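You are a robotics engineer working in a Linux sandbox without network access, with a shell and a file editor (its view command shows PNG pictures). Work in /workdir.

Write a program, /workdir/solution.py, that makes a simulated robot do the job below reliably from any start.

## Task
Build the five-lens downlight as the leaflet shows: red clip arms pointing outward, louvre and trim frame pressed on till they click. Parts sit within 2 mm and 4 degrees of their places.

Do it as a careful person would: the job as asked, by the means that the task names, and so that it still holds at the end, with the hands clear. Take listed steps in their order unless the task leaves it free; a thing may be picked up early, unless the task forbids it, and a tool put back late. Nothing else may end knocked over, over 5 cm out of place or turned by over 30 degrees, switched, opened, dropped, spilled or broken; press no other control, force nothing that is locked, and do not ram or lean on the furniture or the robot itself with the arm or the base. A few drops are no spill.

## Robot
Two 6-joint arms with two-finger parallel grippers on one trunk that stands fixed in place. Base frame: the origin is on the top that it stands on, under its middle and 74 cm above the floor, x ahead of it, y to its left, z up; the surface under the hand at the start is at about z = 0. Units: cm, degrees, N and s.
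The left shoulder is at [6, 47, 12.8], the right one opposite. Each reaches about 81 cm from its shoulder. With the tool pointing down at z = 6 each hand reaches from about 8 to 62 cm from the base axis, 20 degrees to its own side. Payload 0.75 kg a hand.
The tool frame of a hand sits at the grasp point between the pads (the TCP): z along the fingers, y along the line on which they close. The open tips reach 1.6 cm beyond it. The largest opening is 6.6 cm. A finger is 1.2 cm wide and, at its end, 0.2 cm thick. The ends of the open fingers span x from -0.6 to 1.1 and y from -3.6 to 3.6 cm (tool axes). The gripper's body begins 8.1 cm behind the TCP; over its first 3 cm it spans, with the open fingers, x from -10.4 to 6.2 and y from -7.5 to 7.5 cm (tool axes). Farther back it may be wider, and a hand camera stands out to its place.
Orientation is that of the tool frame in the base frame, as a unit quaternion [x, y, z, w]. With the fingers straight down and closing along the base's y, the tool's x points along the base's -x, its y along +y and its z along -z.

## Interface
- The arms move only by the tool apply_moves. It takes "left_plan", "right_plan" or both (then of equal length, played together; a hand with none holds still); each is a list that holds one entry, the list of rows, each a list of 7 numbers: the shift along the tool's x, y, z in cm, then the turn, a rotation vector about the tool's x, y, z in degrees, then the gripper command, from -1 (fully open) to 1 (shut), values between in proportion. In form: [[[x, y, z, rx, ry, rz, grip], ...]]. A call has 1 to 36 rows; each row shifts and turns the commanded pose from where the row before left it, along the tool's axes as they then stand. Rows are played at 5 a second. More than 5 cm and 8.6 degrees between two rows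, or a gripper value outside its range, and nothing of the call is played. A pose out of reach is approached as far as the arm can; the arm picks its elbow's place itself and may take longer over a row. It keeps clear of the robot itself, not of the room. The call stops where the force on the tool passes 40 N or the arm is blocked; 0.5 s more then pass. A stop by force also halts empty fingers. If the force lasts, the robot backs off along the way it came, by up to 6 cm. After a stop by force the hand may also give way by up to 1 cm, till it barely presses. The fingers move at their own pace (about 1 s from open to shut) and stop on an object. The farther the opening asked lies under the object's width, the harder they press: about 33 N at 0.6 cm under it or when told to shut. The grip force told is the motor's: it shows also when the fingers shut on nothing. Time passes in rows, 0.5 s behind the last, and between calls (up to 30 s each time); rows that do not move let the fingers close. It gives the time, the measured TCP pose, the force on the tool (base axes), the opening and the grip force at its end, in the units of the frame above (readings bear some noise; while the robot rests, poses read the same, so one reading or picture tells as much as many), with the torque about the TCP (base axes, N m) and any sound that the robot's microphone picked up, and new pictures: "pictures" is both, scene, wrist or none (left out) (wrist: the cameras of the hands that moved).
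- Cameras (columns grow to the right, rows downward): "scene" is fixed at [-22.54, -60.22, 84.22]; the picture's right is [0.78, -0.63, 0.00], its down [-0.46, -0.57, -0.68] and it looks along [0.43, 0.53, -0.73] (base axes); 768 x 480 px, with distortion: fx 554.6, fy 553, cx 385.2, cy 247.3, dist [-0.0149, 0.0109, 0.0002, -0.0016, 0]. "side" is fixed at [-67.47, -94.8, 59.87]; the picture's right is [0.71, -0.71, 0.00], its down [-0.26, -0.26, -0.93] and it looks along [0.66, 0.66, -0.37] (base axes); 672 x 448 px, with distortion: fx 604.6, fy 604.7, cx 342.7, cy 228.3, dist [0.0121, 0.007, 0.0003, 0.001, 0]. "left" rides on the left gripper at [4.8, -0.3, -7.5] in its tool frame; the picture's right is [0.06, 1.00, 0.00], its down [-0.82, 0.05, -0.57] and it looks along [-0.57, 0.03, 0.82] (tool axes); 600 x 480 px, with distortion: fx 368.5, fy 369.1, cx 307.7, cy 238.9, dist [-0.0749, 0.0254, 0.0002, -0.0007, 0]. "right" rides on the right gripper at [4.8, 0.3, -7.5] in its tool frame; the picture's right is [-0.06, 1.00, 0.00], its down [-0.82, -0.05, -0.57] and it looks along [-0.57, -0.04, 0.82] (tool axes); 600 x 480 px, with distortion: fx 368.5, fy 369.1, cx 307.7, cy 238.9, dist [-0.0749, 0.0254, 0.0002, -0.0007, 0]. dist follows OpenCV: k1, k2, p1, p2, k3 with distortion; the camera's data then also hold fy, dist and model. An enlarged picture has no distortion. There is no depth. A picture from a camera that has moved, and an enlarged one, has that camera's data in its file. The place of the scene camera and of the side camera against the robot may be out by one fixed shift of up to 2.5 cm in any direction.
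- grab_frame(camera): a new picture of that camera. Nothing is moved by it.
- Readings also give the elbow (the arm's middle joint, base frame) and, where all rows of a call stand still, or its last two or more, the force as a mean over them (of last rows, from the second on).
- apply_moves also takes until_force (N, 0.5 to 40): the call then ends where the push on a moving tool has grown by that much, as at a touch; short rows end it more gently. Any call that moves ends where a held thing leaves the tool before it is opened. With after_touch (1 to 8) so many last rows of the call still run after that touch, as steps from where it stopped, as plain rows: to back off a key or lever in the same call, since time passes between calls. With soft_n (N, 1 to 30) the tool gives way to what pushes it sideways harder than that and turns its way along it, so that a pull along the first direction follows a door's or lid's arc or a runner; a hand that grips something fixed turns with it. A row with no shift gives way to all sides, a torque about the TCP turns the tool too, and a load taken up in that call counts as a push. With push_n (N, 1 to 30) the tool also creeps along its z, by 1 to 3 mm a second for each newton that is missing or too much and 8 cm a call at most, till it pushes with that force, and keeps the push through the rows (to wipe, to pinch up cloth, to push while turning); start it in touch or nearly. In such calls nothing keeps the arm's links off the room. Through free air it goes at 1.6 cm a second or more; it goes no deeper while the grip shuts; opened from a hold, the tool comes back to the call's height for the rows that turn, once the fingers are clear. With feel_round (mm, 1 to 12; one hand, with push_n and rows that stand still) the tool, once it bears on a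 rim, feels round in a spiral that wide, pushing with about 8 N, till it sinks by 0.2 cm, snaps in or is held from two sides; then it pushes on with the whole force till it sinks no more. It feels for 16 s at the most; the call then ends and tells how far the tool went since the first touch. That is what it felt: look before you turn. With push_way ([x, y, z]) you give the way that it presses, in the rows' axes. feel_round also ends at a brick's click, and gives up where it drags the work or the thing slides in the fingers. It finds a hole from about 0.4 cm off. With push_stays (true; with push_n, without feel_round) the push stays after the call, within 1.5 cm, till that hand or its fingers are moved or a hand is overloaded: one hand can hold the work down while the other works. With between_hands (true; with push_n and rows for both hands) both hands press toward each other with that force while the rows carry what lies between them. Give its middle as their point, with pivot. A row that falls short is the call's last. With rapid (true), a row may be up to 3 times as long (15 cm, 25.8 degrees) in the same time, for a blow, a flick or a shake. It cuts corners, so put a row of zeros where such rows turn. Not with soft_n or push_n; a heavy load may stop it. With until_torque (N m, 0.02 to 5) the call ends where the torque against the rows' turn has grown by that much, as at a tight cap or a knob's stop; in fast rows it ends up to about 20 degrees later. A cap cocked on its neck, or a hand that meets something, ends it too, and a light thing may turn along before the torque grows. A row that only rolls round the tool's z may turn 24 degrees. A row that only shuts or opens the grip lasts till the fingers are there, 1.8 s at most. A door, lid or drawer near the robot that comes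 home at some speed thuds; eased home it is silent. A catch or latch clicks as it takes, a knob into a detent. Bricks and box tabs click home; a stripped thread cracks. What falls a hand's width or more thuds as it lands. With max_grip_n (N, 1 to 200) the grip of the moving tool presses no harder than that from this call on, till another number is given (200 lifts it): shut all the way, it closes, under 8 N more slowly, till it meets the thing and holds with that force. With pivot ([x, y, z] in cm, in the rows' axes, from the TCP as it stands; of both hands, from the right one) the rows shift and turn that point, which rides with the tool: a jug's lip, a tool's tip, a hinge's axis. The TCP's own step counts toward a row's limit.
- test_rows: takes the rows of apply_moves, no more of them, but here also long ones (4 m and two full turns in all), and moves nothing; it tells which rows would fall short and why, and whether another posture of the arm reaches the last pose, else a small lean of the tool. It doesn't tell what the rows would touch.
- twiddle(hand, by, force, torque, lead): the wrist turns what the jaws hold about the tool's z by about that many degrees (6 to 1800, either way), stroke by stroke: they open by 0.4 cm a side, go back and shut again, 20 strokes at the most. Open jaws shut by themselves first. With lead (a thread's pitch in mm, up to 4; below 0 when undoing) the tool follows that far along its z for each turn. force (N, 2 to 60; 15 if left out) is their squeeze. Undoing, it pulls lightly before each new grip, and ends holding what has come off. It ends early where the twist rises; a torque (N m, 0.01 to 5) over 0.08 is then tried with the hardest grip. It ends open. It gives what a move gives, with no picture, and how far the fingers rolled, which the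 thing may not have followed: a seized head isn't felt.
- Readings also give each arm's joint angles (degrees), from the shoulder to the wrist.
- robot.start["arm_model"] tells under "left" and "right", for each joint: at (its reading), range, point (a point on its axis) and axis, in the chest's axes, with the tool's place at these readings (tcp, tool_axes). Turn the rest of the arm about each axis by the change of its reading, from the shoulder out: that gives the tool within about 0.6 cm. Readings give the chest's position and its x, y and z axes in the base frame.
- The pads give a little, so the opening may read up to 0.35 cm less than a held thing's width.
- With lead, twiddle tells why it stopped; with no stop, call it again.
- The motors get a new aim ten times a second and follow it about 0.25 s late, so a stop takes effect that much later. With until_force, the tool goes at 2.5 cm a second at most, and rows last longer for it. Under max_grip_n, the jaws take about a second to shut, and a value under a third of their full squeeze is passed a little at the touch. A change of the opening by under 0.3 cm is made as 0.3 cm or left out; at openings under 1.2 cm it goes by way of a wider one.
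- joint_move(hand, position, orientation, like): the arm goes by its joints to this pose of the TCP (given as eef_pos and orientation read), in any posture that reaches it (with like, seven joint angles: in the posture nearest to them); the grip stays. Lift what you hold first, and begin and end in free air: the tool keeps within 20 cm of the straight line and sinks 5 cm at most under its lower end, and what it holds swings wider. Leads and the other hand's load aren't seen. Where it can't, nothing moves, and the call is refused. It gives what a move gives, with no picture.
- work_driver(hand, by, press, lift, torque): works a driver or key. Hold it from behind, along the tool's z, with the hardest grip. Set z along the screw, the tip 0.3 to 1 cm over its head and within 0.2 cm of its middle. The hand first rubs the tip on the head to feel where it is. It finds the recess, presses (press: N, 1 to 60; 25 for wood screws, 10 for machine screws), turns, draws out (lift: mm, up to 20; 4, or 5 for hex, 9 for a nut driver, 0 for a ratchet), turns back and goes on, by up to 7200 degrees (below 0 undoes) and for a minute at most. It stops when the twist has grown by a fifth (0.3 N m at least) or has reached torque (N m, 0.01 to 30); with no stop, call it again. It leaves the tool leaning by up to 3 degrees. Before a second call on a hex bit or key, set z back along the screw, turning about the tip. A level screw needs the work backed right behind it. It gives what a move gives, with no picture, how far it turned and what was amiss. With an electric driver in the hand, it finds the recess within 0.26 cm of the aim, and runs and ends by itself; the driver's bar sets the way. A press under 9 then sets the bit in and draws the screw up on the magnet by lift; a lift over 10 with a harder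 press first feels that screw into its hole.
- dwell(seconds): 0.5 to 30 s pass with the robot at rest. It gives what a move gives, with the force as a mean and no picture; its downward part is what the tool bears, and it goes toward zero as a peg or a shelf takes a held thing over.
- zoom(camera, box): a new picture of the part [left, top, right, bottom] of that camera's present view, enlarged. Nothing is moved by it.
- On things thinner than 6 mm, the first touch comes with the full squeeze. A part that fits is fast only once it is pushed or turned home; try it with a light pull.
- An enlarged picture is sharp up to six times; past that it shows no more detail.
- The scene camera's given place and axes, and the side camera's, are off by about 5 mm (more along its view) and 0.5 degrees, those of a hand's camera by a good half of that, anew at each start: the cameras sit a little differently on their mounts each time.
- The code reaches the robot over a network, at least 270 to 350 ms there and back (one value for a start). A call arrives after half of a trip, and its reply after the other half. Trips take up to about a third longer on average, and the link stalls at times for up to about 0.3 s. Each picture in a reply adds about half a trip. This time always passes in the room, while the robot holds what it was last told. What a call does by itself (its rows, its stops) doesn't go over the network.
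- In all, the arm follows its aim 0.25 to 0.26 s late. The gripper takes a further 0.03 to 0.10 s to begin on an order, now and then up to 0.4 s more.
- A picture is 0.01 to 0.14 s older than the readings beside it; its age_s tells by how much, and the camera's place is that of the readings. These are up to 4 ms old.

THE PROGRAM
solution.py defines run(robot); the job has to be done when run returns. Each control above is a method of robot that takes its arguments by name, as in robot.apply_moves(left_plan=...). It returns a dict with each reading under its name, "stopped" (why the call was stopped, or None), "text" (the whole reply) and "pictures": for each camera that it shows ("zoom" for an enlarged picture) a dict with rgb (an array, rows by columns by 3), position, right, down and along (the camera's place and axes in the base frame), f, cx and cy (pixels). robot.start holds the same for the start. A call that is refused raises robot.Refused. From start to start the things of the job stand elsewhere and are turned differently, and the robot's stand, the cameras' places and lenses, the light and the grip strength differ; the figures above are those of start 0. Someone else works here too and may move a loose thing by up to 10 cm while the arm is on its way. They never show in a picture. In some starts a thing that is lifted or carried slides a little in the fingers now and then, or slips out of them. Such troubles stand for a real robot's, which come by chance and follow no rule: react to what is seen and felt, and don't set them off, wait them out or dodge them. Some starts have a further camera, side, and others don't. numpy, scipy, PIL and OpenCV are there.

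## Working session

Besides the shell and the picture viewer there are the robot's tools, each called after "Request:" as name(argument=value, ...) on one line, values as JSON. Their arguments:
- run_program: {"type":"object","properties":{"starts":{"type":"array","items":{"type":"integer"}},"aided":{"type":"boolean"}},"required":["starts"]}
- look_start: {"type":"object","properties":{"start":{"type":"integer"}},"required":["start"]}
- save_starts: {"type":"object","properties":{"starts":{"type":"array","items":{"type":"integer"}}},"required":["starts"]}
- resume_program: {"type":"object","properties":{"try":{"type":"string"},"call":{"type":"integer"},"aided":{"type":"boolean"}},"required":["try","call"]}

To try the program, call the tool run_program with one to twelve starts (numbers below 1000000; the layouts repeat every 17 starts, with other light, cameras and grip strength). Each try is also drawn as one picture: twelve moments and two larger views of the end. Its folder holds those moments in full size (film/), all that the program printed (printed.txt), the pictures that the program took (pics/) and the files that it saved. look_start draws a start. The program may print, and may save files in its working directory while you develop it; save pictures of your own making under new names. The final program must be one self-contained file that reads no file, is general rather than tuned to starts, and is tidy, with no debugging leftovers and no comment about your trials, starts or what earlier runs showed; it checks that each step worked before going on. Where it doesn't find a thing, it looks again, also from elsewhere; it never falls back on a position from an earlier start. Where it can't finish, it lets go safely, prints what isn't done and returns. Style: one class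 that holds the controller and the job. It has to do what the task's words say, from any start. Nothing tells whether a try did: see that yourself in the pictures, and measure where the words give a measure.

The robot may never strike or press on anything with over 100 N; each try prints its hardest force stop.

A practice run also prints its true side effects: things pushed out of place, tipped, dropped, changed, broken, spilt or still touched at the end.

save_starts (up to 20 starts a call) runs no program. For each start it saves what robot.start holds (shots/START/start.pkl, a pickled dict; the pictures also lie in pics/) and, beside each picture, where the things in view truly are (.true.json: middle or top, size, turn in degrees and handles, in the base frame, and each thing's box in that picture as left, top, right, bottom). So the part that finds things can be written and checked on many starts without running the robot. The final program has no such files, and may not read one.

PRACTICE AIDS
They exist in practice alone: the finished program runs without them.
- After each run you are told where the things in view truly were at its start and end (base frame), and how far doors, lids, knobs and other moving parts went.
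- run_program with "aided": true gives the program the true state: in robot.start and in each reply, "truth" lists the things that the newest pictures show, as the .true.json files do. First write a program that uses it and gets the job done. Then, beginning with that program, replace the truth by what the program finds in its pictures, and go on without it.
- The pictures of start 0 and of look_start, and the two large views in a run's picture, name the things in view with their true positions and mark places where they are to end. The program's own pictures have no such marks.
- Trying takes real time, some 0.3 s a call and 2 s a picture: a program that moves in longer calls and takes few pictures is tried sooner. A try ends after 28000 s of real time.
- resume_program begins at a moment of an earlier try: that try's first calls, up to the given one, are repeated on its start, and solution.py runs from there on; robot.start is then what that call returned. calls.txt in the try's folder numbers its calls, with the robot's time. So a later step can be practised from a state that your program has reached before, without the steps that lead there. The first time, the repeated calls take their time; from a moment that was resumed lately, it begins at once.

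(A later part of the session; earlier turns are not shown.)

```bash
cd /workdir && wc -l dev/src/*.py && cat dev/src/a_head.py dev/src/b_shapes.py
```

```text
   171 dev/src/a_head.py
   251 dev/src/b_shapes.py
   185 dev/src/c_vision.py
   175 dev/src/d_search.py
   275 dev/src/e_motion.py
   293 dev/src/f_sight.py
   145 dev/src/g_plan.py
   477 dev/src/h_job.py
  1972 total
"""Assemble the five-lens downlight with two arms and their hand cameras.

Lengths are in cm, angles in degrees, and poses are 4 x 4 matrices in the base
frame.  A hand's pose is that of its pinch frame: the origin lies between the
very ends of the fingers, z points up to the wrist and x towards the camera.
A part's frame has x along its length and z up, as it stands in the product.
"""
import re
from contextlib import suppress
from dataclasses import dataclass
from functools import lru_cache
from itertools import product
from types import SimpleNamespace

import cv2
import numpy as np
from numpy.linalg import inv, norm
from scipy.spatial import ConvexHull
from scipy.spatial.transform import Rotation

X, Y, Z = 0, 1, 2
HANDS = ("left", "right")


# ---------------------------------------------------------------- rigid motions

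def shift(x=0.0, y=0.0, z=0.0):
    pose = np.eye(4)
    pose[:3, 3] = x, y, z
    return pose


def turn(axis, degrees):
    """A turn about X, Y or Z, or a stack of them for an array of angles."""
    angle = np.radians(degrees)
    pose = np.tile(np.eye(4), np.shape(angle) + (1, 1))
    i, j = (axis + 1) % 3, (axis + 2) % 3
    pose[..., i, i] = pose[..., j, j] = np.cos(angle)
    pose[..., j, i] = np.sin(angle)
    pose[..., i, j] = -np.sin(angle)
    return pose


def moved(pose, step):
    """The pose after a shift and a turn about its origin, both in base axes."""
    result = shift(*(pose[:3, 3] + step[:3]))
    result[:3, :3] = Rotation.from_rotvec(step[3:], degrees=True).as_matrix() @ pose[:3, :3]
    return result


def between(start, end):
    """The step for which moved(start, step) is end."""
    rotation = Rotation.from_matrix(end[:3, :3] @ start[:3, :3].T)
    return np.r_[end[:3, 3] - start[:3, 3], rotation.as_rotvec(degrees=True)]


def seen_from(frame, pose):
    """The step from frame to pose, in the frame's own axes."""
    return between(np.eye(4), inv(frame) @ pose)


def carry(pose, points):
    """Points of a frame (or of a stack of frames) in the outer frame."""
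    return points @ np.swapaxes(pose[..., :3, :3], -1, -2) + pose[..., None, :3, 3]


def tilt_of(pose):
    return np.degrees(np.arccos(np.clip(pose[..., 2, 2], -1, 1)))


def heading_of(pose):
    return np.degrees(np.arctan2(pose[1, 0], pose[0, 0]))


def standing(x, y, heading, z=0.0):
    return shift(x, y, z) @ turn(Z, heading)


# ------------------------------------------------------------------------- arms

SHOULDER = {"left": (6.0, 47.0, 12.8), "right": (6.0, -47.0, 12.8)}
ELBOW = (6.0, 0.0, 30.0)
FOREARM = 30.0
TOOL_TO_PINCH = shift(0.365, 0, 1.65) @ turn(X, 180)
WRIST_TO_PINCH = shift(19.97) @ turn(Y, 90) @ TOOL_TO_PINCH
# Turned further inwards than this, the waist brings the arm against its own foot.
JOINT_LOW = {"left": [-75, -60, -68, -150, 12, -171], "right": [-48, -60, -68, -150, 12, -171]}
JOINT_HIGH = {"left": [48, 68, 84, 150, 123, 171], "right": [75, 68, 84, 150, 123, 171]}
DEAD_BAND = np.array([0.33, 0.7, 0.5, 0.1, 0.1, 0.3])  # lost to friction, each way
STIFFNESS = np.array([43.0, 265.0, 227.0, 10.0, 37.0, 10.0])  # N m per radian
FULL_GAP = 6.6

# Balls (x, y, z, radius) that cover the links, each in its link's frame.
UPPER_ARM_BALLS = np.array([[0, 0, z, 4.5] for z in (10, 16, 22)]
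                           + [[x, y, 30, 3.2] for x in (0.5, 6) for y in (-2.5, 2.5)])
FOREARM_BALLS = np.array([[x, 0, 0, 4.0] for x in (5, 10, 15, 20, 25, 30)])
GRIPPER_BALLS = np.array(
    [[-0.4, y, 12.0, 2.7] for y in (-5, -2, 2, 5)]
    + [[x, y, 12.2, 2.7] for x in (-4.5, -8.2) for y in (-1.5, 1.5)]
    + [[4.0, 0, 11.0, 2.2], [-0.4, 0, 16.5, 3.5], [-5.0, 0, 16.0, 3.0]])


def link_poses(hand, joints):
    """Poses of upper arm, forearm and hand for one posture or a stack of them."""
    q = np.moveaxis(joints, -1, 0)
    upper = shift(*SHOULDER[hand]) @ turn(Z, q[0]) @ turn(Y, q[1])
    fore = upper @ shift(*ELBOW) @ turn(Y, q[2])
    wrist = fore @ shift(FOREARM) @ turn(X, q[3]) @ turn(Y, q[4]) @ turn(X, q[5])
    return upper, fore, wrist @ WRIST_TO_PINCH


def hand_pose(hand, joints):
    return link_poses(hand, joints)[2]


def posture(hand, pose):
    """Elbow-up joint angles for hand poses; NaN where they are out of reach."""
    wrist = pose @ inv(WRIST_TO_PINCH)
    x, y, z = np.moveaxis(wrist[..., :3, 3] - SHOULDER[hand], -1, 0)
    out, upper = np.hypot(x, y), norm(ELBOW)
    span = np.hypot(out, z)
    cosine = (upper ** 2 + span ** 2 - FOREARM ** 2) / (2 * upper * span)
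    rise = np.arctan2(z, out) + np.arccos(np.where(cosine < 1, cosine, np.nan))
    waist = np.degrees(np.arctan2(y, x))
    shoulder = np.degrees(np.arctan2(ELBOW[2], ELBOW[0]) - rise)
    dip = -np.degrees(np.arctan2(z - upper * np.sin(rise), out - upper * np.cos(rise)))
    m = turn(Y, -dip) @ turn(Z, -waist) @ wrist
    angles = [np.arctan2(m[..., 1, 0], -m[..., 2, 0]), np.arccos(np.clip(m[..., 0, 0], -1, 1)),
              np.arctan2(m[..., 0, 1], m[..., 0, 2])]
    return np.stack([waist, shoulder, dip - shoulder, *np.degrees(angles)], -1)


def joint_room(hand, joints):
    """Degrees left to the nearest joint limit; negative beyond it or out of reach."""
    room = np.minimum(joints - JOINT_LOW[hand], JOINT_HIGH[hand] - joints).min(-1)
    return np.nan_to_num(room, nan=-1.0)


def jacobian(hand, joints):
    """The hand's step for one degree of each joint."""
    poses = hand_pose(hand, joints + np.vstack([np.zeros(6), np.eye(6) * 1e-3]))
    return np.array([between(poses[0], pose) for pose in poses[1:]]).T * 1e3


def placed_balls(pose, balls):
    centres = carry(pose, balls[:, :3])
    return np.concatenate([centres, np.broadcast_to(balls[:, 3:], centres[..., :1].shape)], -1)


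def arm_balls(hand, joints, extra=None):
    """Balls that cover an arm, and extra ones that ride in its hand."""
    riding = GRIPPER_BALLS if extra is None else np.vstack([GRIPPER_BALLS, extra])
    links = zip(link_poses(hand, joints), (UPPER_ARM_BALLS, FOREARM_BALLS, riding))
    return np.concatenate([placed_balls(pose, balls) for pose, balls in links], -2)


def finger_corners(gap, side, low, high):
    """Corners of a stretch of a finger, which widens towards the wrist."""
    return np.array([[x, side * (gap / 2 + y), z] for z in (low, high)
                     for x in (-0.505 - 0.164 * z, 0.505 + 0.229 * z)
                     for y in (0, 0.15 + 0.327 * z)])


def finger_balls(gap):
    """Small balls that line both fingers."""
    balls = []
    for side, z in product((1, -1), (0.1, 0.5, 1.0, 1.7, 2.6, 4.0, 6.0, 8.0)):
        radius = min(0.08 + 0.165 * z, 1.0)
        for x in np.linspace(radius - 0.505 - 0.164 * z, 0.505 + 0.229 * z - radius, 3):
            balls.append([x, side * (gap / 2 + radius), z, radius])
    return np.array(balls)


# ----------------------------------------------------------------------- shapes

WHITE, BLACK, BEIGE, YELLOW, RED, STEEL, SHADE, GREY, GREEN, DARK, GLASS = range(11)
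PALETTE = np.array([[235, 232, 225], [84, 82, 82], [225, 205, 155], [240, 180, 40], [225, 65, 45],
                    [92, 88, 80], [95, 95, 85], [140, 138, 140], [74, 110, 87], [30, 30, 30],
                    [170, 172, 172]], float)
PITCH = 2.7
STATIONS = PITCH * np.arange(-2, 3)
SIDES = (1, -1)


def box(x0, x1, y0, y1, z0, z1):
    return np.array(list(product((x0, x1), (y0, y1), (z0, z1))), float)


def cone(bottom_radius, top_radius, z0, z1, x=0.0, facets=20):
    angle = np.arange(facets) * 2 * np.pi / facets
    circle = np.c_[np.cos(angle), np.sin(angle), 0 * angle] * 2 / (1 + np.cos(np.pi / facets))
    return np.vstack([circle * bottom_radius + [x, 0, z0], circle * top_radius + [x, 0, z1]])


def walls(outer, inner, z0, z1):
    """Four boxes that frame an opening; outer and inner are half length and half width."""
    (x, y), (a, b) = outer, inner
    return ([box(-x, x, s * b, s * y, z0, z1) for s in SIDES]
            + [box(s * a, s * x, -b, b, z0, z1) for s in SIDES])


def painted(colour, solids):
    return [(corners, colour) for corners in solids]


def body_solids():
    solids = [box(-7.2, 7.2, -1.7, 1.7, 0, 1.77)]
    for end in SIDES:
        solids.append(box(end * 7.02, end * 7.2, -1.7, 1.7, 1.77, 2.8))
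        solids += [box(end * 1.3, end * 7.02, s * 1.52, s * 1.7, 1.77, 2.8) for s in SIDES]
        solids += [wall + [end * 7.65, 0, 0] for wall in walls((0.45, 1.03), (0.16, 0.74), 0, 2.06)]
    return painted(WHITE, solids)


def board_solids():
    diodes = [cone(0.28, 0.28, 0.16, 0.29, x, 10) for x in STATIONS]
    return painted(WHITE, [box(-6.8, 6.8, -1.3, 1.3, 0, 0.16)]) + painted(YELLOW, diodes)


def carrier_solids():
    holes = [cone(0.975, 0.975, 1.29, 1.303, x) for x in STATIONS]
    return painted(BEIGE, [box(-6.85, 6.85, -1.35, 1.35, 0, 1.3)]) + painted(SHADE, holes)


def lens_solids():
    return painted(GLASS, [cone(1.19, 1.18, 0.98, 1.6), cone(0.47, 0.95, 0, 0.98)])


def clip_solids():
    arm = shift(z=0.38) @ turn(Y, -5)
    sleeve = np.vstack([box(1.91, 3.51, -0.85, 0.85, -0.09, 0.09),
                        box(1.99, 3.43, -0.77, 0.77, -0.18, 0.18)])
    wires = [carry(arm, box(0.2, 1.91, s * 0.57, s * 0.72, -0.075, 0.075)) for s in SIDES]
    coil = carry(turn(X, 90), cone(0.48, 0.48, -0.8, 0.8, facets=14))
    blade = box(-0.38, -0.18, -0.7, 0.7, -1.82, -0.38)
    return painted(RED, [carry(arm, sleeve)]) + painted(STEEL, [coil, blade] + wires)


def louvre_solids():
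    def ribs(opening, z):
        """The sides and cross pieces between the five funnels, cut at a height."""
        ends = np.r_[-7.2, (STATIONS[:, None] + [-opening, opening]).ravel(), 7.2].reshape(-1, 2)
        return ([box(-7.2, 7.2, s * opening, s * 1.7, z, z) for s in SIDES]
                + [box(*span, -opening, opening, z, z) for span in ends])

    funnels = [np.vstack(cuts) for cuts in zip(ribs(0.895, 1.2), ribs(1.245, 2.6))]
    return painted(BLACK, walls((7.2, 1.7), (6.9, 1.4), 0, 1.2) + funnels)


def trim_solids():
    return painted(WHITE, walls((8.15, 2.7), (6.65, 1.25), 0.92, 1.2)
                   + walls((7.45, 1.95), (7.25, 1.75), 0, 0.92))


def kit_solids():
    solids = [box(-11, 11, -8.5, 8.5, 0, 0.6), box(-10.3, 10.3, 4.0, 7.65, 0.6, 1.7)]
    solids += [box(s * 1.9, s * 2.8, -6.6, -4.5, 0.6, 1.9) for s in SIDES]
    solids += [box(s * 4.1, s * 4.9, -1.9, 1.9, 0.6, 1.5) for s in SIDES]
    holes = [cone(1.0, 1.0, 1.69, 1.703, x, 14) + [0, 5.83, 0] for x in 4.22 * np.arange(-2, 3)]
    return painted(GREY, solids) + painted(SHADE, holes)


def leaflet_solids():
    return painted(WHITE, [carry(turn(Y, 27.2), box(0, 0.1, -21, 21, 0, 29.7))])


SOLIDS = {"body": body_solids, "board": board_solids, "carrier": carrier_solids,
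          "lens": lens_solids, "clip": clip_solids, "louvre": louvre_solids,
          "trim": trim_solids, "kit": kit_solids, "leaflet": leaflet_solids}


def make_shape(solids, spacing=0.2):
    """Faces of convex solids for ray casting, and points along their edges."""
    planes, colours, owners, marks = [], [], [], []
    for number, (corners, colour) in enumerate(solids):
        hull = ConvexHull(corners)
        _, first, face = np.unique(hull.equations.round(5) + 0.0, axis=0,
                                   return_index=True, return_inverse=True)
        planes.append(hull.equations[first])
        colours += [colour] * len(first)
        owners += [number] * len(first)
        for i, k in product(range(len(hull.simplices)), range(3)):
            j = hull.neighbors[i, k]
            if j > i and face[i] != face[j]:
                a, b = corners[np.delete(hull.simplices[i], k)]
                count = max(1, round(norm(b - a) / spacing))
                sides = np.r_[(b - a) / norm(b - a), hull.equations[i, :3], hull.equations[j, :3]]
                marks += [np.r_[a + (b - a) * (n + 0.5) / count, sides] for n in range(count)]
    marks, owners = np.array(marks), np.array(owners)
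    corners = np.vstack([corners for corners, _ in solids])
    return SimpleNamespace(
        solids=solids, planes=np.vstack(planes), colours=np.array(colours), owners=owners, corners=corners,
        points=marks[:, :3], tangents=marks[:, 3:6], normals=(marks[:, 6:9], marks[:, 9:]),
        low=corners.min(0), high=corners.max(0))


@lru_cache
def shape_of(kind):
    spacing = {"lens": 0.1, "clip": 0.07, "kit": 0.5, "leaflet": 1.0}.get(kind, 0.2)
    return make_shape(SOLIDS[kind](), spacing)


def assembled(parts):
    """The shape of the body with parts in their seats."""
    added = [(carry(part.seat, corners), colour) for part in parts for corners, colour in shape_of(part.kind).solids]
    return make_shape(shape_of("body").solids + added, 0.15)


def finger_shape(gap, spacing):
    return make_shape(painted(DARK, [finger_corners(gap, side, 0, 4) for side in SIDES]), spacing)


def cast(shape, pose, origin, rays):
    """Where rays first meet a shape, in ray lengths, and the faces that they meet."""
    planes = shape.planes @ inv(pose)
    above = planes @ np.r_[origin, 1] + 1e-9
    order = np.lexsort((above < 0, shape.owners))  # solid by solid, the front faces first
    nearness = np.float32(planes[order, :3] / -above[order, None]) @ np.float32(rays.T)
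    ends = np.cumsum(np.bincount(2 * shape.owners + (above < 0)))
    best, faces = np.full(len(rays), 1e-9, np.float32), np.zeros(len(rays), int)
    for front, back, end in zip([0, *ends[1::2]], ends[::2], ends[1::2]):
        if back > front:
            entry = nearness[front:back].min(0)
            hit = np.flatnonzero(entry > np.maximum(nearness[back:end].max(0), best))
            best[hit], faces[hit] = entry[hit], front + nearness[front:back, hit].argmin(0)
    return np.where(best > 1e-8, 1 / best, np.inf), order[faces]


# The seats of the parts in the body's frame, in the leaflet's order.
SEATS = {"board": [shift(z=1.8)], "carrier": [shift(z=1.98)],
         "lens": [shift(x, 0, 2.32) for x in STATIONS],
         "clip": [turn(Z, angle) @ shift(7.95, 0, 2.6) for angle in (0, 180)],
         "louvre": [shift(z=2.8)], "trim": [shift(z=4.48)]}
ENTRY = {"board": 1.08, "carrier": 0.92, "lens": 1.03, "clip": 1.32, "louvre": 0.95, "trim": 0.92}
CARRIER_TOP = 3.28
SMALL = ("lens", "clip")
PRESSED = {"louvre": 2.75, "trim": 3.0}  # the opening at which the fingertips bear on the rim
WIDTH = {"body": 3.4, "board": 2.6, "carrier": 2.7, "lens": 2.4, "clip": 1.6, "louvre": 3.4, "trim": 5.4}
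# The point of a part that the pads close on (x, z), and how far the fingertips reach past it.
PINCH = {"body": (0, 1.15, 0.6), "board": (0, 0.08, 0.58), "carrier": (0, 0.78, 0.5),
         "lens": (0, 1.31, 0.52), "clip": (0.12, 0, 0.45), "louvre": (0, 1.6, 0.7), "trim": (0, 1.06, 0.8)}
# How the hand may lean along a part for the fingers to stay clear as it is fitted.
LEAN = {"body": (-60, 60), "board": (-15, 15), "carrier": (-15, 15), "lens": (-30, 30),
        "clip": (-5, 25), "louvre": (-10, 10), "trim": (-10, 10)}


def resting(kind, attitude):
    """A part's pose when it lies on level ground in that attitude."""
    return shift(z=-carry(attitude, shape_of(kind).corners)[:, 2].min()) @ attitude


def on_stands(kind, pose):
    """Whether this is the LED board, lying on the two stands of the kitting board."""
    return kind == "board" and 1.0 < pose[2, 3] < 2.2 and tilt_of(pose) < 5


@lru_cache
def bounds_of(kind):
    """Convex hulls, as planes, that together enclose a thing."""
    shape = shape_of(kind)
    groups = [box(*np.c_[shape.low, shape.high].ravel())]
    if kind == "kit":
        groups = [corners for corners, colour in shape.solids if colour == GREY]
    elif kind == "leaflet":
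        groups = [np.vstack([shape.corners, box(19, 19.3, -21, 21, 0, 0.1)])]
    return [np.unique(ConvexHull(corners).equations.round(5), axis=0) for corners in groups]


@lru_cache
def part_balls(kind):
    """A row of balls that covers a part."""
    shape = shape_of(kind)
    _, y, z = (shape.low + shape.high) / 2
    radius = norm((shape.high - shape.low)[1:]) / 2
    ends = shape.low[0] + radius / 2, shape.high[0] - radius / 2
    return np.array([[x, y, z, radius] for x in np.linspace(*ends, 7)])


def symmetries(kind, seated=False):
    """Turns that leave a part as it is; in its seat, those that leave room for the fingers."""
    if kind == "lens":
        return turn(Z, np.array([0, 20, -20, 180, 200, 160]) if seated else np.arange(0, 360, 15))
    return turn(Z, np.array([0] if kind == "clip" else [0, 180]))


@lru_cache
def grasps(kind):
    """Hand poses in a part's frame, and how awkward each is."""
    x, z, depth = PINCH[kind]
    slides = (0,) if kind in SMALL else (0, 2.5, -2.5, 4.5, -4.5, 5.8, -5.8)
    leans = range(-75, 61, 5) if kind == "clip" else range(-60, 61, 10)
    flips = (0, 180) if kind == "clip" else (0,)
    square = product(slides, leans, flips, (0,), (depth, 0.1) if kind == "board" else (depth,))
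    rolled = product(slides[:1] + slides[-2:], range(-60, 61, 20), flips, (-32, -24, -16, 16, 24, 32), (depth,))
    poses, costs = [], []
    for slide, lean, flip, roll, past in dict.fromkeys([*square, *rolled]):
        poses.append(shift(x + slide, 0, z) @ turn(Y, lean) @ turn(X, roll) @ turn(Z, flip) @ shift(z=-past))
        costs.append(abs(slide) / 2 + abs(lean) / (4 if kind in PRESSED else 10) + flip / 90
                     + abs(roll) + 20 * (depth - past))
    return np.array(poses), np.array(costs)


def squared(kind, in_hand):
    """A part's pose in the hand once the pads have turned it square and centred it."""
    pivot = shift(z=PINCH[kind][2])
    pose = pivot.copy()
    pose[:3, :3] = Rotation.align_vectors([0, np.sign(in_hand[Y, Y]), 0], in_hand[:3, Y])[0].as_matrix()
    pose = pose @ inv(pivot) @ in_hand
    pose[Y, 3] = 0.0
    return pose


def suits(kind, grasp, spare=0.0):
    """Whether a part can be fitted with that grasp; spare widens the limits."""
    x, z, depth = PINCH[kind]
    pinched = (grasp @ shift(z=depth))[..., :3, 3] - [x, 0, z]
    lean = np.degrees(np.arctan2(grasp[..., 0, 2], grasp[..., 2, 2]))
    low, high = LEAN[kind]
    return ((np.abs(pinched[..., 0]) < 0.01 + (0.3 if kind in SMALL else 0.6) * spare)
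            & (pinched[..., 2] > -0.01 - 0.45 * spare) & (pinched[..., 2] < depth - 0.05)
            & (norm(grasp[..., ::2, Y], axis=-1) < 0.01 + 0.12 * spare)
            & (lean > low - 0.1 - 7 * spare) & (lean < high + 0.1 + 7 * spare))
```

```bash
cd /workdir && cat dev/src/c_vision.py dev/src/d_search.py
```

```text
# ----------------------------------------------------------------------- vision

OPPONENTS = np.array([[1, 1, 1], [-3, 6, -3], [3, 0, -3]], np.float32) / 3


def camera_pose(picture):
    axes = np.array([picture["right"], picture["down"], picture["along"]]).T
    camera = shift(*picture["position"])
    camera[:3, :3] = Rotation.from_matrix(axes).as_matrix()
    return camera


def make_view(picture, camera):
    """A picture with its camera's pose and a mask of the pixels that may be used."""
    rgb = np.asarray(picture["rgb"], np.float32)
    free = np.zeros(rgb.shape[:2], np.uint8)
    free[3:-3, 3:-3] = 1
    soft = cv2.GaussianBlur(rgb, (0, 0), 2.2) @ OPPONENTS.T
    slopes = np.stack([cv2.Sobel(soft, -1, 1, 0), cv2.Sobel(soft, -1, 0, 1)], 2) / 8
    return SimpleNamespace(
        camera=camera, rgb=cv2.GaussianBlur(rgb, (0, 0), 0.7), free=free, classes=None,
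        slopes=slopes / (norm(slopes, axis=(2, 3), keepdims=True) + 4),
        focal=np.array([picture["f"], picture.get("fy", picture["f"])]),
        centre=np.array([picture["cx"], picture["cy"]]), lens=picture.get("dist", np.zeros(5)))


def project(view, points):
    """Pixels of points in the base frame; those behind the camera fall far outside."""
    x, y, z = np.moveaxis((points - view.camera[:3, 3]) @ view.camera[:3, :3], -1, 0)
    z = np.maximum(z, 1e-3)
    x, y = x / z, y / z
    k1, k2, p1, p2 = view.lens[:4]
    r2 = np.minimum(x * x + y * y, 2.0)
    gain = 1 + k1 * r2 + k2 * r2 * r2
    flat = np.stack([x * gain + 2 * p1 * x * y + p2 * (r2 + 2 * x * x),
                     y * gain + 2 * p2 * x * y + p1 * (r2 + 2 * y * y)], -1)
    return np.clip(flat, -20, 20) * view.focal + view.centre


def pixel_index(view, pixels):
    """Row and column of each pixel, held within the picture."""
    rows, columns = view.free.shape
    return (np.clip(pixels[..., 1] + 0.5, 0, rows - 1).astype(int),
            np.clip(pixels[..., 0] + 0.5, 0, columns - 1).astype(int))


def shows(view, points):
    return view.free[pixel_index(view, project(view, points))] > 0


def masked(view, solids, margin=4):
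    """The view without the pixels that convex solids (corners in the base frame) cover."""
    free = view.free.copy()
    for corners in solids:
        points = np.linspace(corners[:, None], corners, 5).reshape(-1, 3)
        points = points[(points - view.camera[:3, 3]) @ view.camera[:3, 2] > 1]
        if len(points):
            hull = cv2.convexHull(project(view, points).round().astype(np.int32))
            cv2.fillConvexPoly(free, hull, 0)
            cv2.polylines(free, [hull], True, 0, 2 * margin)
    return SimpleNamespace(**{**vars(view), "free": free, "classes": None})


def outline(view, shape, pose, others=()):
    """The edge points of a shape that the view should show, with their steps in colour."""
    eye = view.camera[:3, 3]
    sight = shape.points - carry(inv(pose), eye[None])
    first, second = ((normal * sight).sum(1) < 0 for normal in shape.normals)
    sharp = (shape.normals[0] * shape.normals[1]).sum(1) < 0.6
    index = np.flatnonzero((first != second) | (first & sharp))
    in_picture = shows(view, carry(pose, shape.points[index]))
    index = index[in_picture]
    rays = carry(pose, shape.points[index]) - eye
    across = np.cross(rays, shape.tangents[index] @ pose[:3, :3].T)
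    broadside = norm(across, axis=1) > 0.2 * norm(rays, axis=1)
    across *= (norm(rays, axis=1) / (norm(across, axis=1) + 1e-9) / view.focal[0])[:, None]
    pairs = np.vstack([rays + across, rays - across])
    depth = np.full(len(pairs), np.inf)
    paint, shadow = np.full(len(pairs), GREEN), np.full(len(pairs), 18.0)
    for thing, where in [(shape, pose), *others]:
        reach, face = cast(thing, where, eye, pairs)
        nearer = reach < depth
        depth[nearer], face = reach[nearer], face[nearer]
        paint[nearer] = thing.colours[face]
        shadow[nearer] = 32 * (1 - np.maximum(thing.planes[face, :3] @ where[2, :3], 0))
    if norm(pose[:3, 3] - eye) > 27:  # from afar a lens is plain white
        paint[paint == GLASS] = WHITE
    step = np.subtract(*np.split(PALETTE[paint] - shadow[:, None], 2))
    shown = np.abs(np.minimum(*np.split(depth, 2)) - 1) < 0.02
    keep = shown & broadside & (norm(step, axis=1) > 8)
    index, spots = index[keep], rays[keep] + eye
    pixels = project(view, spots)
    along = project(view, spots + 1e-3 * shape.tangents[index] @ pose[:3, :3].T) - pixels
    normal = along[:, ::-1] * [1, -1] / norm(along, axis=1)[:, None]
    normal *= np.sign(((project(view, spots + across[keep]) - pixels) * normal).sum(1))[:, None]
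    # Close by, glass may look lighter or darker than its surroundings: a step of unknown sign.
    contrast = np.c_[step[keep] @ OPPONENTS.T, np.zeros(len(index))]
    unsure = (np.maximum(*np.split(paint, 2))[keep] == GLASS) & (np.abs(contrast[:, 0]) < 110)
    contrast[unsure, 3], contrast[unsure, 0] = 20 + 0.6 * np.abs(contrast[unsure, 0]), 0
    contrast[unsure & (norm(contrast[:, 1:3], axis=1) < 25), 1:3] = 0
    weight = np.clip(norm(contrast, axis=1) / 120, 0.2, 1)
    hue = contrast / norm(contrast, axis=1)[:, None]
    crosswise = np.abs(shape.tangents[index, X]) < 0.7  # these few alone fix a long part lengthwise
    weight[crosswise] *= np.clip(0.5 * weight[~crosswise].sum() / (weight[crosswise].sum() + 1), 1, 4)
    return SimpleNamespace(points=shape.points[index], normal=normal, share=in_picture.mean(),
                           hue=hue[:, :3], unsigned=hue[:, 3], weight=weight)


def edge_offsets(view, edges, pixels, reach):
    """How far along its normal each expected edge is found, and how strong it is there."""
    span = np.arange(-reach - 1, reach + 1.01, 0.5)
    lines = (pixels[:, None] + edges.normal[:, None] * span[:, None]).astype(np.float32)
    profile = cv2.remap(view.rgb, lines, None, cv2.INTER_LINEAR, borderMode=cv2.BORDER_REPLICATE)
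    slope = profile[:, 2:] - profile[:, :-2]
    size, hue = norm(slope, axis=2), slope @ OPPONENTS.T
    alike = (hue * edges.hue[:, None]).sum(2) >= 0.1 * norm(hue, axis=2) * (edges.unsigned == 0)[:, None]
    before, here, after = size[:, :-2], size[:, 1:-1], size[:, 2:]
    peak = (here >= after) & (here > before) & alike[:, 1:-1]
    peak &= view.free[pixel_index(view, lines[:, 2:-2])] > 0
    score = peak * np.sqrt(here) * np.exp(-(span[2:-2] / reach) ** 2)
    best = np.arange(len(score)), score.argmax(1)
    bend = before[best] - 2 * here[best] + after[best] - 1e-6
    offset = span[2:-2][best[1]] + 0.25 * np.clip((before[best] - after[best]) / bend, -1, 1)
    return offset, np.clip((here[best] - 2) / (1 + 0.08 * profile.mean((1, 2))), 0, 1) * peak[best]


def fit(view, shape, pose, others=(), reaches=(7, 5, 4, 3, 2, 2), spread=(2.0, 4.0)):
    """Fit a pose to the picture's edges.  It strays from the given one by about spread
    (cm, degrees) where they say little.  Support is the share of edges that were found."""
    start, prior = pose, np.repeat(spread, 3) ** -2.0
    for reach in reaches:
        edges = outline(view, shape, pose, others)
        if len(edges.points) < 12:
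            return SimpleNamespace(pose=start, support=0.0, share=0.0)
        spots = carry(pose, edges.points)
        pixels = project(view, spots)
        offset, strength = edge_offsets(view, edges, pixels, reach)
        slide = ((project(view, spots + 1e-4 * np.eye(3)[:, None]) - pixels) * edges.normal).sum(2).T
        rates = np.c_[slide, np.radians(np.cross(spots - pose[:3, 3], slide))] * 1e4
        step, home = np.zeros(6), between(pose, start)
        for tolerance in (1.0, 0.6, 0.4, 0.3, 0.3):
            miss = (offset - rates @ step) / (reach * tolerance)
            weight = edges.weight * strength / (1 + miss ** 2) ** 2 / reach
            information = rates.T @ (rates * weight[:, None])
            step = np.linalg.solve(information + np.diag(prior), rates.T @ (weight * offset) + prior * home)
        pose = moved(pose, step)
    found = strength * np.exp(-(offset - rates @ step) ** 2)
    return SimpleNamespace(pose=pose, support=found @ edges.weight / edges.weight.sum(),
                           share=edges.share, covariance=inv(information + np.diag(prior) / 100))


def align(view, shape, pose, reach, others=()):
    """Slide a pose across the picture, by up to reach pixels, to where its edges match best.
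    Returns the score and the pose."""
    edges = outline(view, shape, pose, others)
    if len(edges.points) < 12:
        return -1.0, pose
    steps = np.array(list(product(range(-(reach // 3) * 3, reach + 1, 3), repeat=2)))
    some = np.linspace(0, len(edges.points) - 1, 120).astype(int)
    spots, weight = carry(pose, edges.points[some]), edges.weight[some]
    index = pixel_index(view, project(view, spots) + steps[:, None])
    slopes = np.einsum("snij,ni->snj", view.slopes[index], edges.normal[some])
    match = (slopes * edges.hue[some]).sum(2) + np.abs(slopes[..., 0]) * edges.unsigned[some]
    match[view.free[index] == 0] = 0.1
    score = match @ weight / weight.sum() - 0.03 * (steps ** 2).sum(1) / reach ** 2
    middle = spots.mean(0)
    rates = project(view, middle + 1e-3 * view.camera[:3, :2].T) - project(view, middle)
    slide = view.camera[:3, :2] @ np.linalg.solve(rates.T * 1e3, steps[score.argmax()])
    return score.max(), shift(*slide) @ pose


def variants(view, pose, headings=(0,), depths=(0,), slides=(0,)):
    """The pose turned, moved by shares of its distance from the camera, and slid lengthwise."""
    sight = pose[:3, 3] - view.camera[:3, 3]
    return [shift(*sight * depth) @ pose @ shift(slide) @ turn(Z, heading)
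            for heading, depth, slide in product(headings, depths, slides)]


def locate(view, shape, guesses, reach, others=(), keep=3, **options):
    """The best fit that the most promising guesses lead to."""
    ranked = sorted((align(view, shape, guess, reach, others) for guess in guesses), key=lambda a: -a[0])
    fits = [fit(view, shape, pose, others, **options) for _, pose in ranked[:keep]]
    return max(fits, key=lambda found: found.support + 0.1 * found.share)


# ---------------------------------------------------------- searching the table

CELL = 0.3
UNSEEN = 0.55
TABLE_X, TABLE_Y = np.meshgrid(np.arange(-24, 68, CELL), np.arange(-66, 62, CELL), indexing="ij")


def colour_classes(view):
    """How much each pixel looks like each colour, with the green mat as white balance."""
    red, green, blue = np.moveaxis(view.rgb, -1, 0)
    mat = (green > 1.25 * red) & (green > 1.08 * blue) & (green > 40)
    balance = PALETTE[GREEN] / np.median(view.rgb[mat], 0) if mat.mean() > 0.01 else 1.0
    red, green, blue = np.moveaxis(view.rgb * np.float32(balance), -1, 0)
    light = (red + green + blue) / 3
    greenness = (green - np.maximum(red, blue)) / (light + 10)
    warmth = ((red + green) / 2 - blue) / (light + 10)
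    redness = (red - green) / (light + 10)

    def ramp(value, start, end):
        return np.clip((value - start) / (end - start), 0, 1)

    classes = np.zeros((len(PALETTE),) + light.shape, np.float32)
    classes[GREEN] = ramp(greenness, 0.06, 0.13) * ramp(light, 15, 30)
    plain = 1 - classes[GREEN]
    classes[WHITE] = plain * ramp(light, 125, 185) * ramp(warmth, 0.26, 0.16)
    classes[BLACK] = plain * ramp(light, 90, 55)
    classes[BEIGE] = ramp(warmth, 0.08, 0.16) * ramp(light, 95, 135) * ramp(redness, 0.4, 0.25)
    classes[YELLOW] = ramp(warmth, 0.14, 0.4) * ramp(light, 100, 140) * ramp(redness, 0.6, 0.4)
    classes[RED] = ramp(redness, 0.25, 0.55) * ramp((green - blue) / (light + 10), 0.5, 0.35)
    classes[GREY] = plain * ramp(light, 50, 75) * ramp(light, 200, 170) * ramp(np.abs(warmth), 0.18, 0.1)
    return classes


def classes_of(view):
    if view.classes is None:
        view.classes, view.maps = colour_classes(view), {}
        view.classes[:, view.free == 0] = UNSEEN
    return view.classes


def table_map(view, height):
    """The view's colour classes laid out on the table's grid, for things of that height.
    Cells that the view does not show hold a middling value."""
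    classes, level = classes_of(view), round(height / 0.6)
    if level not in view.maps:
        grid = np.stack([TABLE_X, TABLE_Y, np.full(TABLE_X.shape, level * 0.6)], -1)
        rows, columns = pixel_index(view, project(view, grid))
        view.maps[level] = np.ascontiguousarray(classes[:, rows, columns])
    return view.maps[level]


def template(shape):
    """Points on a shape's top by colour, and a ring of points on the ground round it."""
    size = (shape.high - shape.low)[:2]
    spacing = np.sqrt(size.prod() / 500)
    axes = [np.arange(low + spacing / 2, high, spacing) for low, high in zip(shape.low[:2], shape.high)]
    eye = np.array([0, 0, 500.0])
    rays = np.stack(np.meshgrid(*axes, [0.0]), -1).reshape(-1, 3) - eye
    reach, face = cast(shape, np.eye(4), eye, rays)
    hit = np.isfinite(reach)
    spots, colours = eye + rays[hit] * reach[hit, None], shape.colours[face[hit]]
    groups = {colour: spots[colours == colour] for colour in set(colours) - {STEEL, SHADE, GLASS}}
    groups = {colour: points[np.linspace(0, len(points) - 1, 37).astype(int)]
              for colour, points in groups.items() if len(points) > 8}
    circle = cone(1, 1, 0, 0)[:20, None, :2] * (0.45 + 0.01 * size.max())
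    rim = cv2.convexHull(np.float32(shape.corners[:, :2] + circle).reshape(-1, 2))[:, 0]
    rim = np.vstack([rim, rim[:1]])
    run = np.r_[0, np.cumsum(norm(np.diff(rim, axis=0), axis=1))]
    marks = np.linspace(0, run[-1], 36, endpoint=False)
    ring = np.c_[np.interp(marks, run, rim[:, 0]), np.interp(marks, run, rim[:, 1]), 0 * marks]
    return groups, ring, np.bincount(colours, minlength=len(PALETTE))[list(groups)].argmax()


def spot(view, shape, headings, count, kit=None, height=0.0):
    """The places (score, pose) where a shape's top and the ground round it match the view
    best.  The ground is the green mat, or the grey kitting board at the pose kit."""
    groups, ring, largest = template(shape)
    groups = {colour: points + [0, 0, height] for colour, points in groups.items()}
    main = list(groups)[largest]
    on_kit = 0.0
    if kit is not None:
        local = carry(inv(kit), np.stack([TABLE_X, TABLE_Y, 0 * TABLE_X], -1))
        on_kit = (np.abs(local) < shape_of("kit").high + 3).all(-1)
    levels = [table_map(view, z) for z in (0, height + shape.high[2])]
    ground = np.max([np.maximum(level[GREEN], level[GREY] * on_kit) for level in levels], 0)
    ground = ground.astype(np.float32)
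    width = int((shape.high - shape.low)[:2].min() / CELL)
    present = table_map(view, groups[main][:, 2].min())[main]
    likely = cv2.blur(np.float32((present > 0.4) & (present != np.float32(UNSEEN))), (width, width)) > 0.15
    likely &= cv2.blur(np.float32(ground > UNSEEN + 0.1), (2 * width + 6,) * 2) > 0.2
    stride = 1 + (width > 30) * 2
    likely[np.arange(likely.shape[0]) % stride > 0] = False
    likely[:, np.arange(likely.shape[1]) % stride > 0] = False
    cells = np.flatnonzero(likely)

    def mean_over(points, heading, layers):
        steps = np.round(carry(turn(Z, heading), points)[:, :2] / CELL).astype(int) @ [ground.shape[1], 1]
        return np.mean([layer.take(cells + step, mode="clip") for step, layer in zip(steps, layers)], 0)

    scores = np.zeros((len(headings), len(cells)))
    for row, heading in zip(scores, headings):
        inside = [mean_over(points, heading, [table_map(view, z)[colour] for z in points[:, 2]])
                  for colour, points in groups.items()]
        row[:] = (inside[largest] + np.mean(inside, 0)) / 2 * mean_over(ring, heading, [ground] * len(ring))
    x, y, best, found = TABLE_X.flat[cells], TABLE_Y.flat[cells], scores.max(0), []
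    while len(found) < count and best.max(initial=0) > 0.1:
        i = best.argmax()
        found.append((best[i], standing(x[i], y[i], headings[scores[:, i].argmax()], height)))
        best[np.hypot(x - x[i], y - y[i]) < max(2.0, 0.6 * shape.high[0])] = 0
    return found


def grounded(view, pose, height):
    """The pose slid along the line of sight to a height, and levelled."""
    eye = view.camera[:3, 3]
    x, y, _ = eye + (pose[:3, 3] - eye) * (eye[2] - height) / (eye[2] - pose[2, 3])
    return standing(x, y, heading_of(pose), height)


def colour_match(view, shape, pose):
    """How well the least matching colour on a shape's top shows in the view."""
    matches = []
    for colour, points in template(shape)[0].items():
        spots = carry(pose, points)
        rows, columns = pixel_index(view, project(view, spots[shows(view, spots)]))
        matches.append(classes_of(view)[colour, rows, columns].sum() / (len(rows) + 1))
    return min(matches)


def find_long(view, shape, kit=None, others=(), height=0.0, facing=None):
    """Good fits of a long thing anywhere in the view.  If its ends differ, facing lists the
    directions along which its x axis may roughly lie."""
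    fits = []
    for score, pose in spot(view, shape, np.arange(0, 180, 6), 2, kit, height):
        if score > 0.3:
            cut = not shows(view, carry(pose, shape.corners * 1.15)).all()
            headings = [180 * (way @ pose[:3, X] < 0) for way in facing] if facing else [0]
            guesses = variants(view, pose, headings, (-0.05, 0, 0.05), (-PITCH, 0, PITCH) if cut else (0,))
            fits.append(locate(view, shape, guesses, 9, others))
    return [found for found in fits if found.support > 0.6 and found.share > 0.45
            and abs(found.pose[2, 3] - height) < 4 and tilt_of(found.pose) < 12
            and colour_match(view, shape, found.pose) > 0.25]


# Small parts are first spotted by a mark: its shape, and where it is on the part.
MARKS = {"lens": (make_shape([(cone(1.1, 1.1, 1.5, 1.6), WHITE)]), (0, 0, 1.4)),
         "clip": (make_shape([(cone(0.65, 0.65, 0.5, 0.6), RED)]), (2.7, 0, 0.6))}
# How they may lie: the usual way first.
ATTITUDES = {"lens": [np.eye(4), turn(Y, 56)],
             "clip": [turn(Y, 31), turn(Y, 10), turn(X, 90), turn(X, -90)]}

# A lens may also wedge askew in its hole.
WEDGED = shift(z=1.4) @ turn(Z, np.arange(0, 360, 30)) @ shift(-0.3) @ turn(Y, 40) @ shift(z=-0.8)


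def mark_of(kind, pose):
    return carry(pose, np.array([MARKS[kind][1]]))[0, :2]


def find_small(view, kind, place, others=()):
    """The best fit of a lens or a clip whose mark is near place, a point on its ground."""
    best = None
    for attitude in ATTITUDES[kind]:
        lying = resting(kind, attitude)
        lying[:2, 3] -= mark_of(kind, lying)
        headings = np.arange(0, 360, 20 if tilt_of(attitude) else 360)
        found = locate(view, shape_of(kind), shift(*place) @ turn(Z, headings) @ lying, 9, others,
                       reaches=(5, 4, 3, 2, 2), spread=(0.7, 3))
        if best is None or found.support > best.support + 0.1:
            best = found
        if best.support > 0.85:
            break
    return best
```

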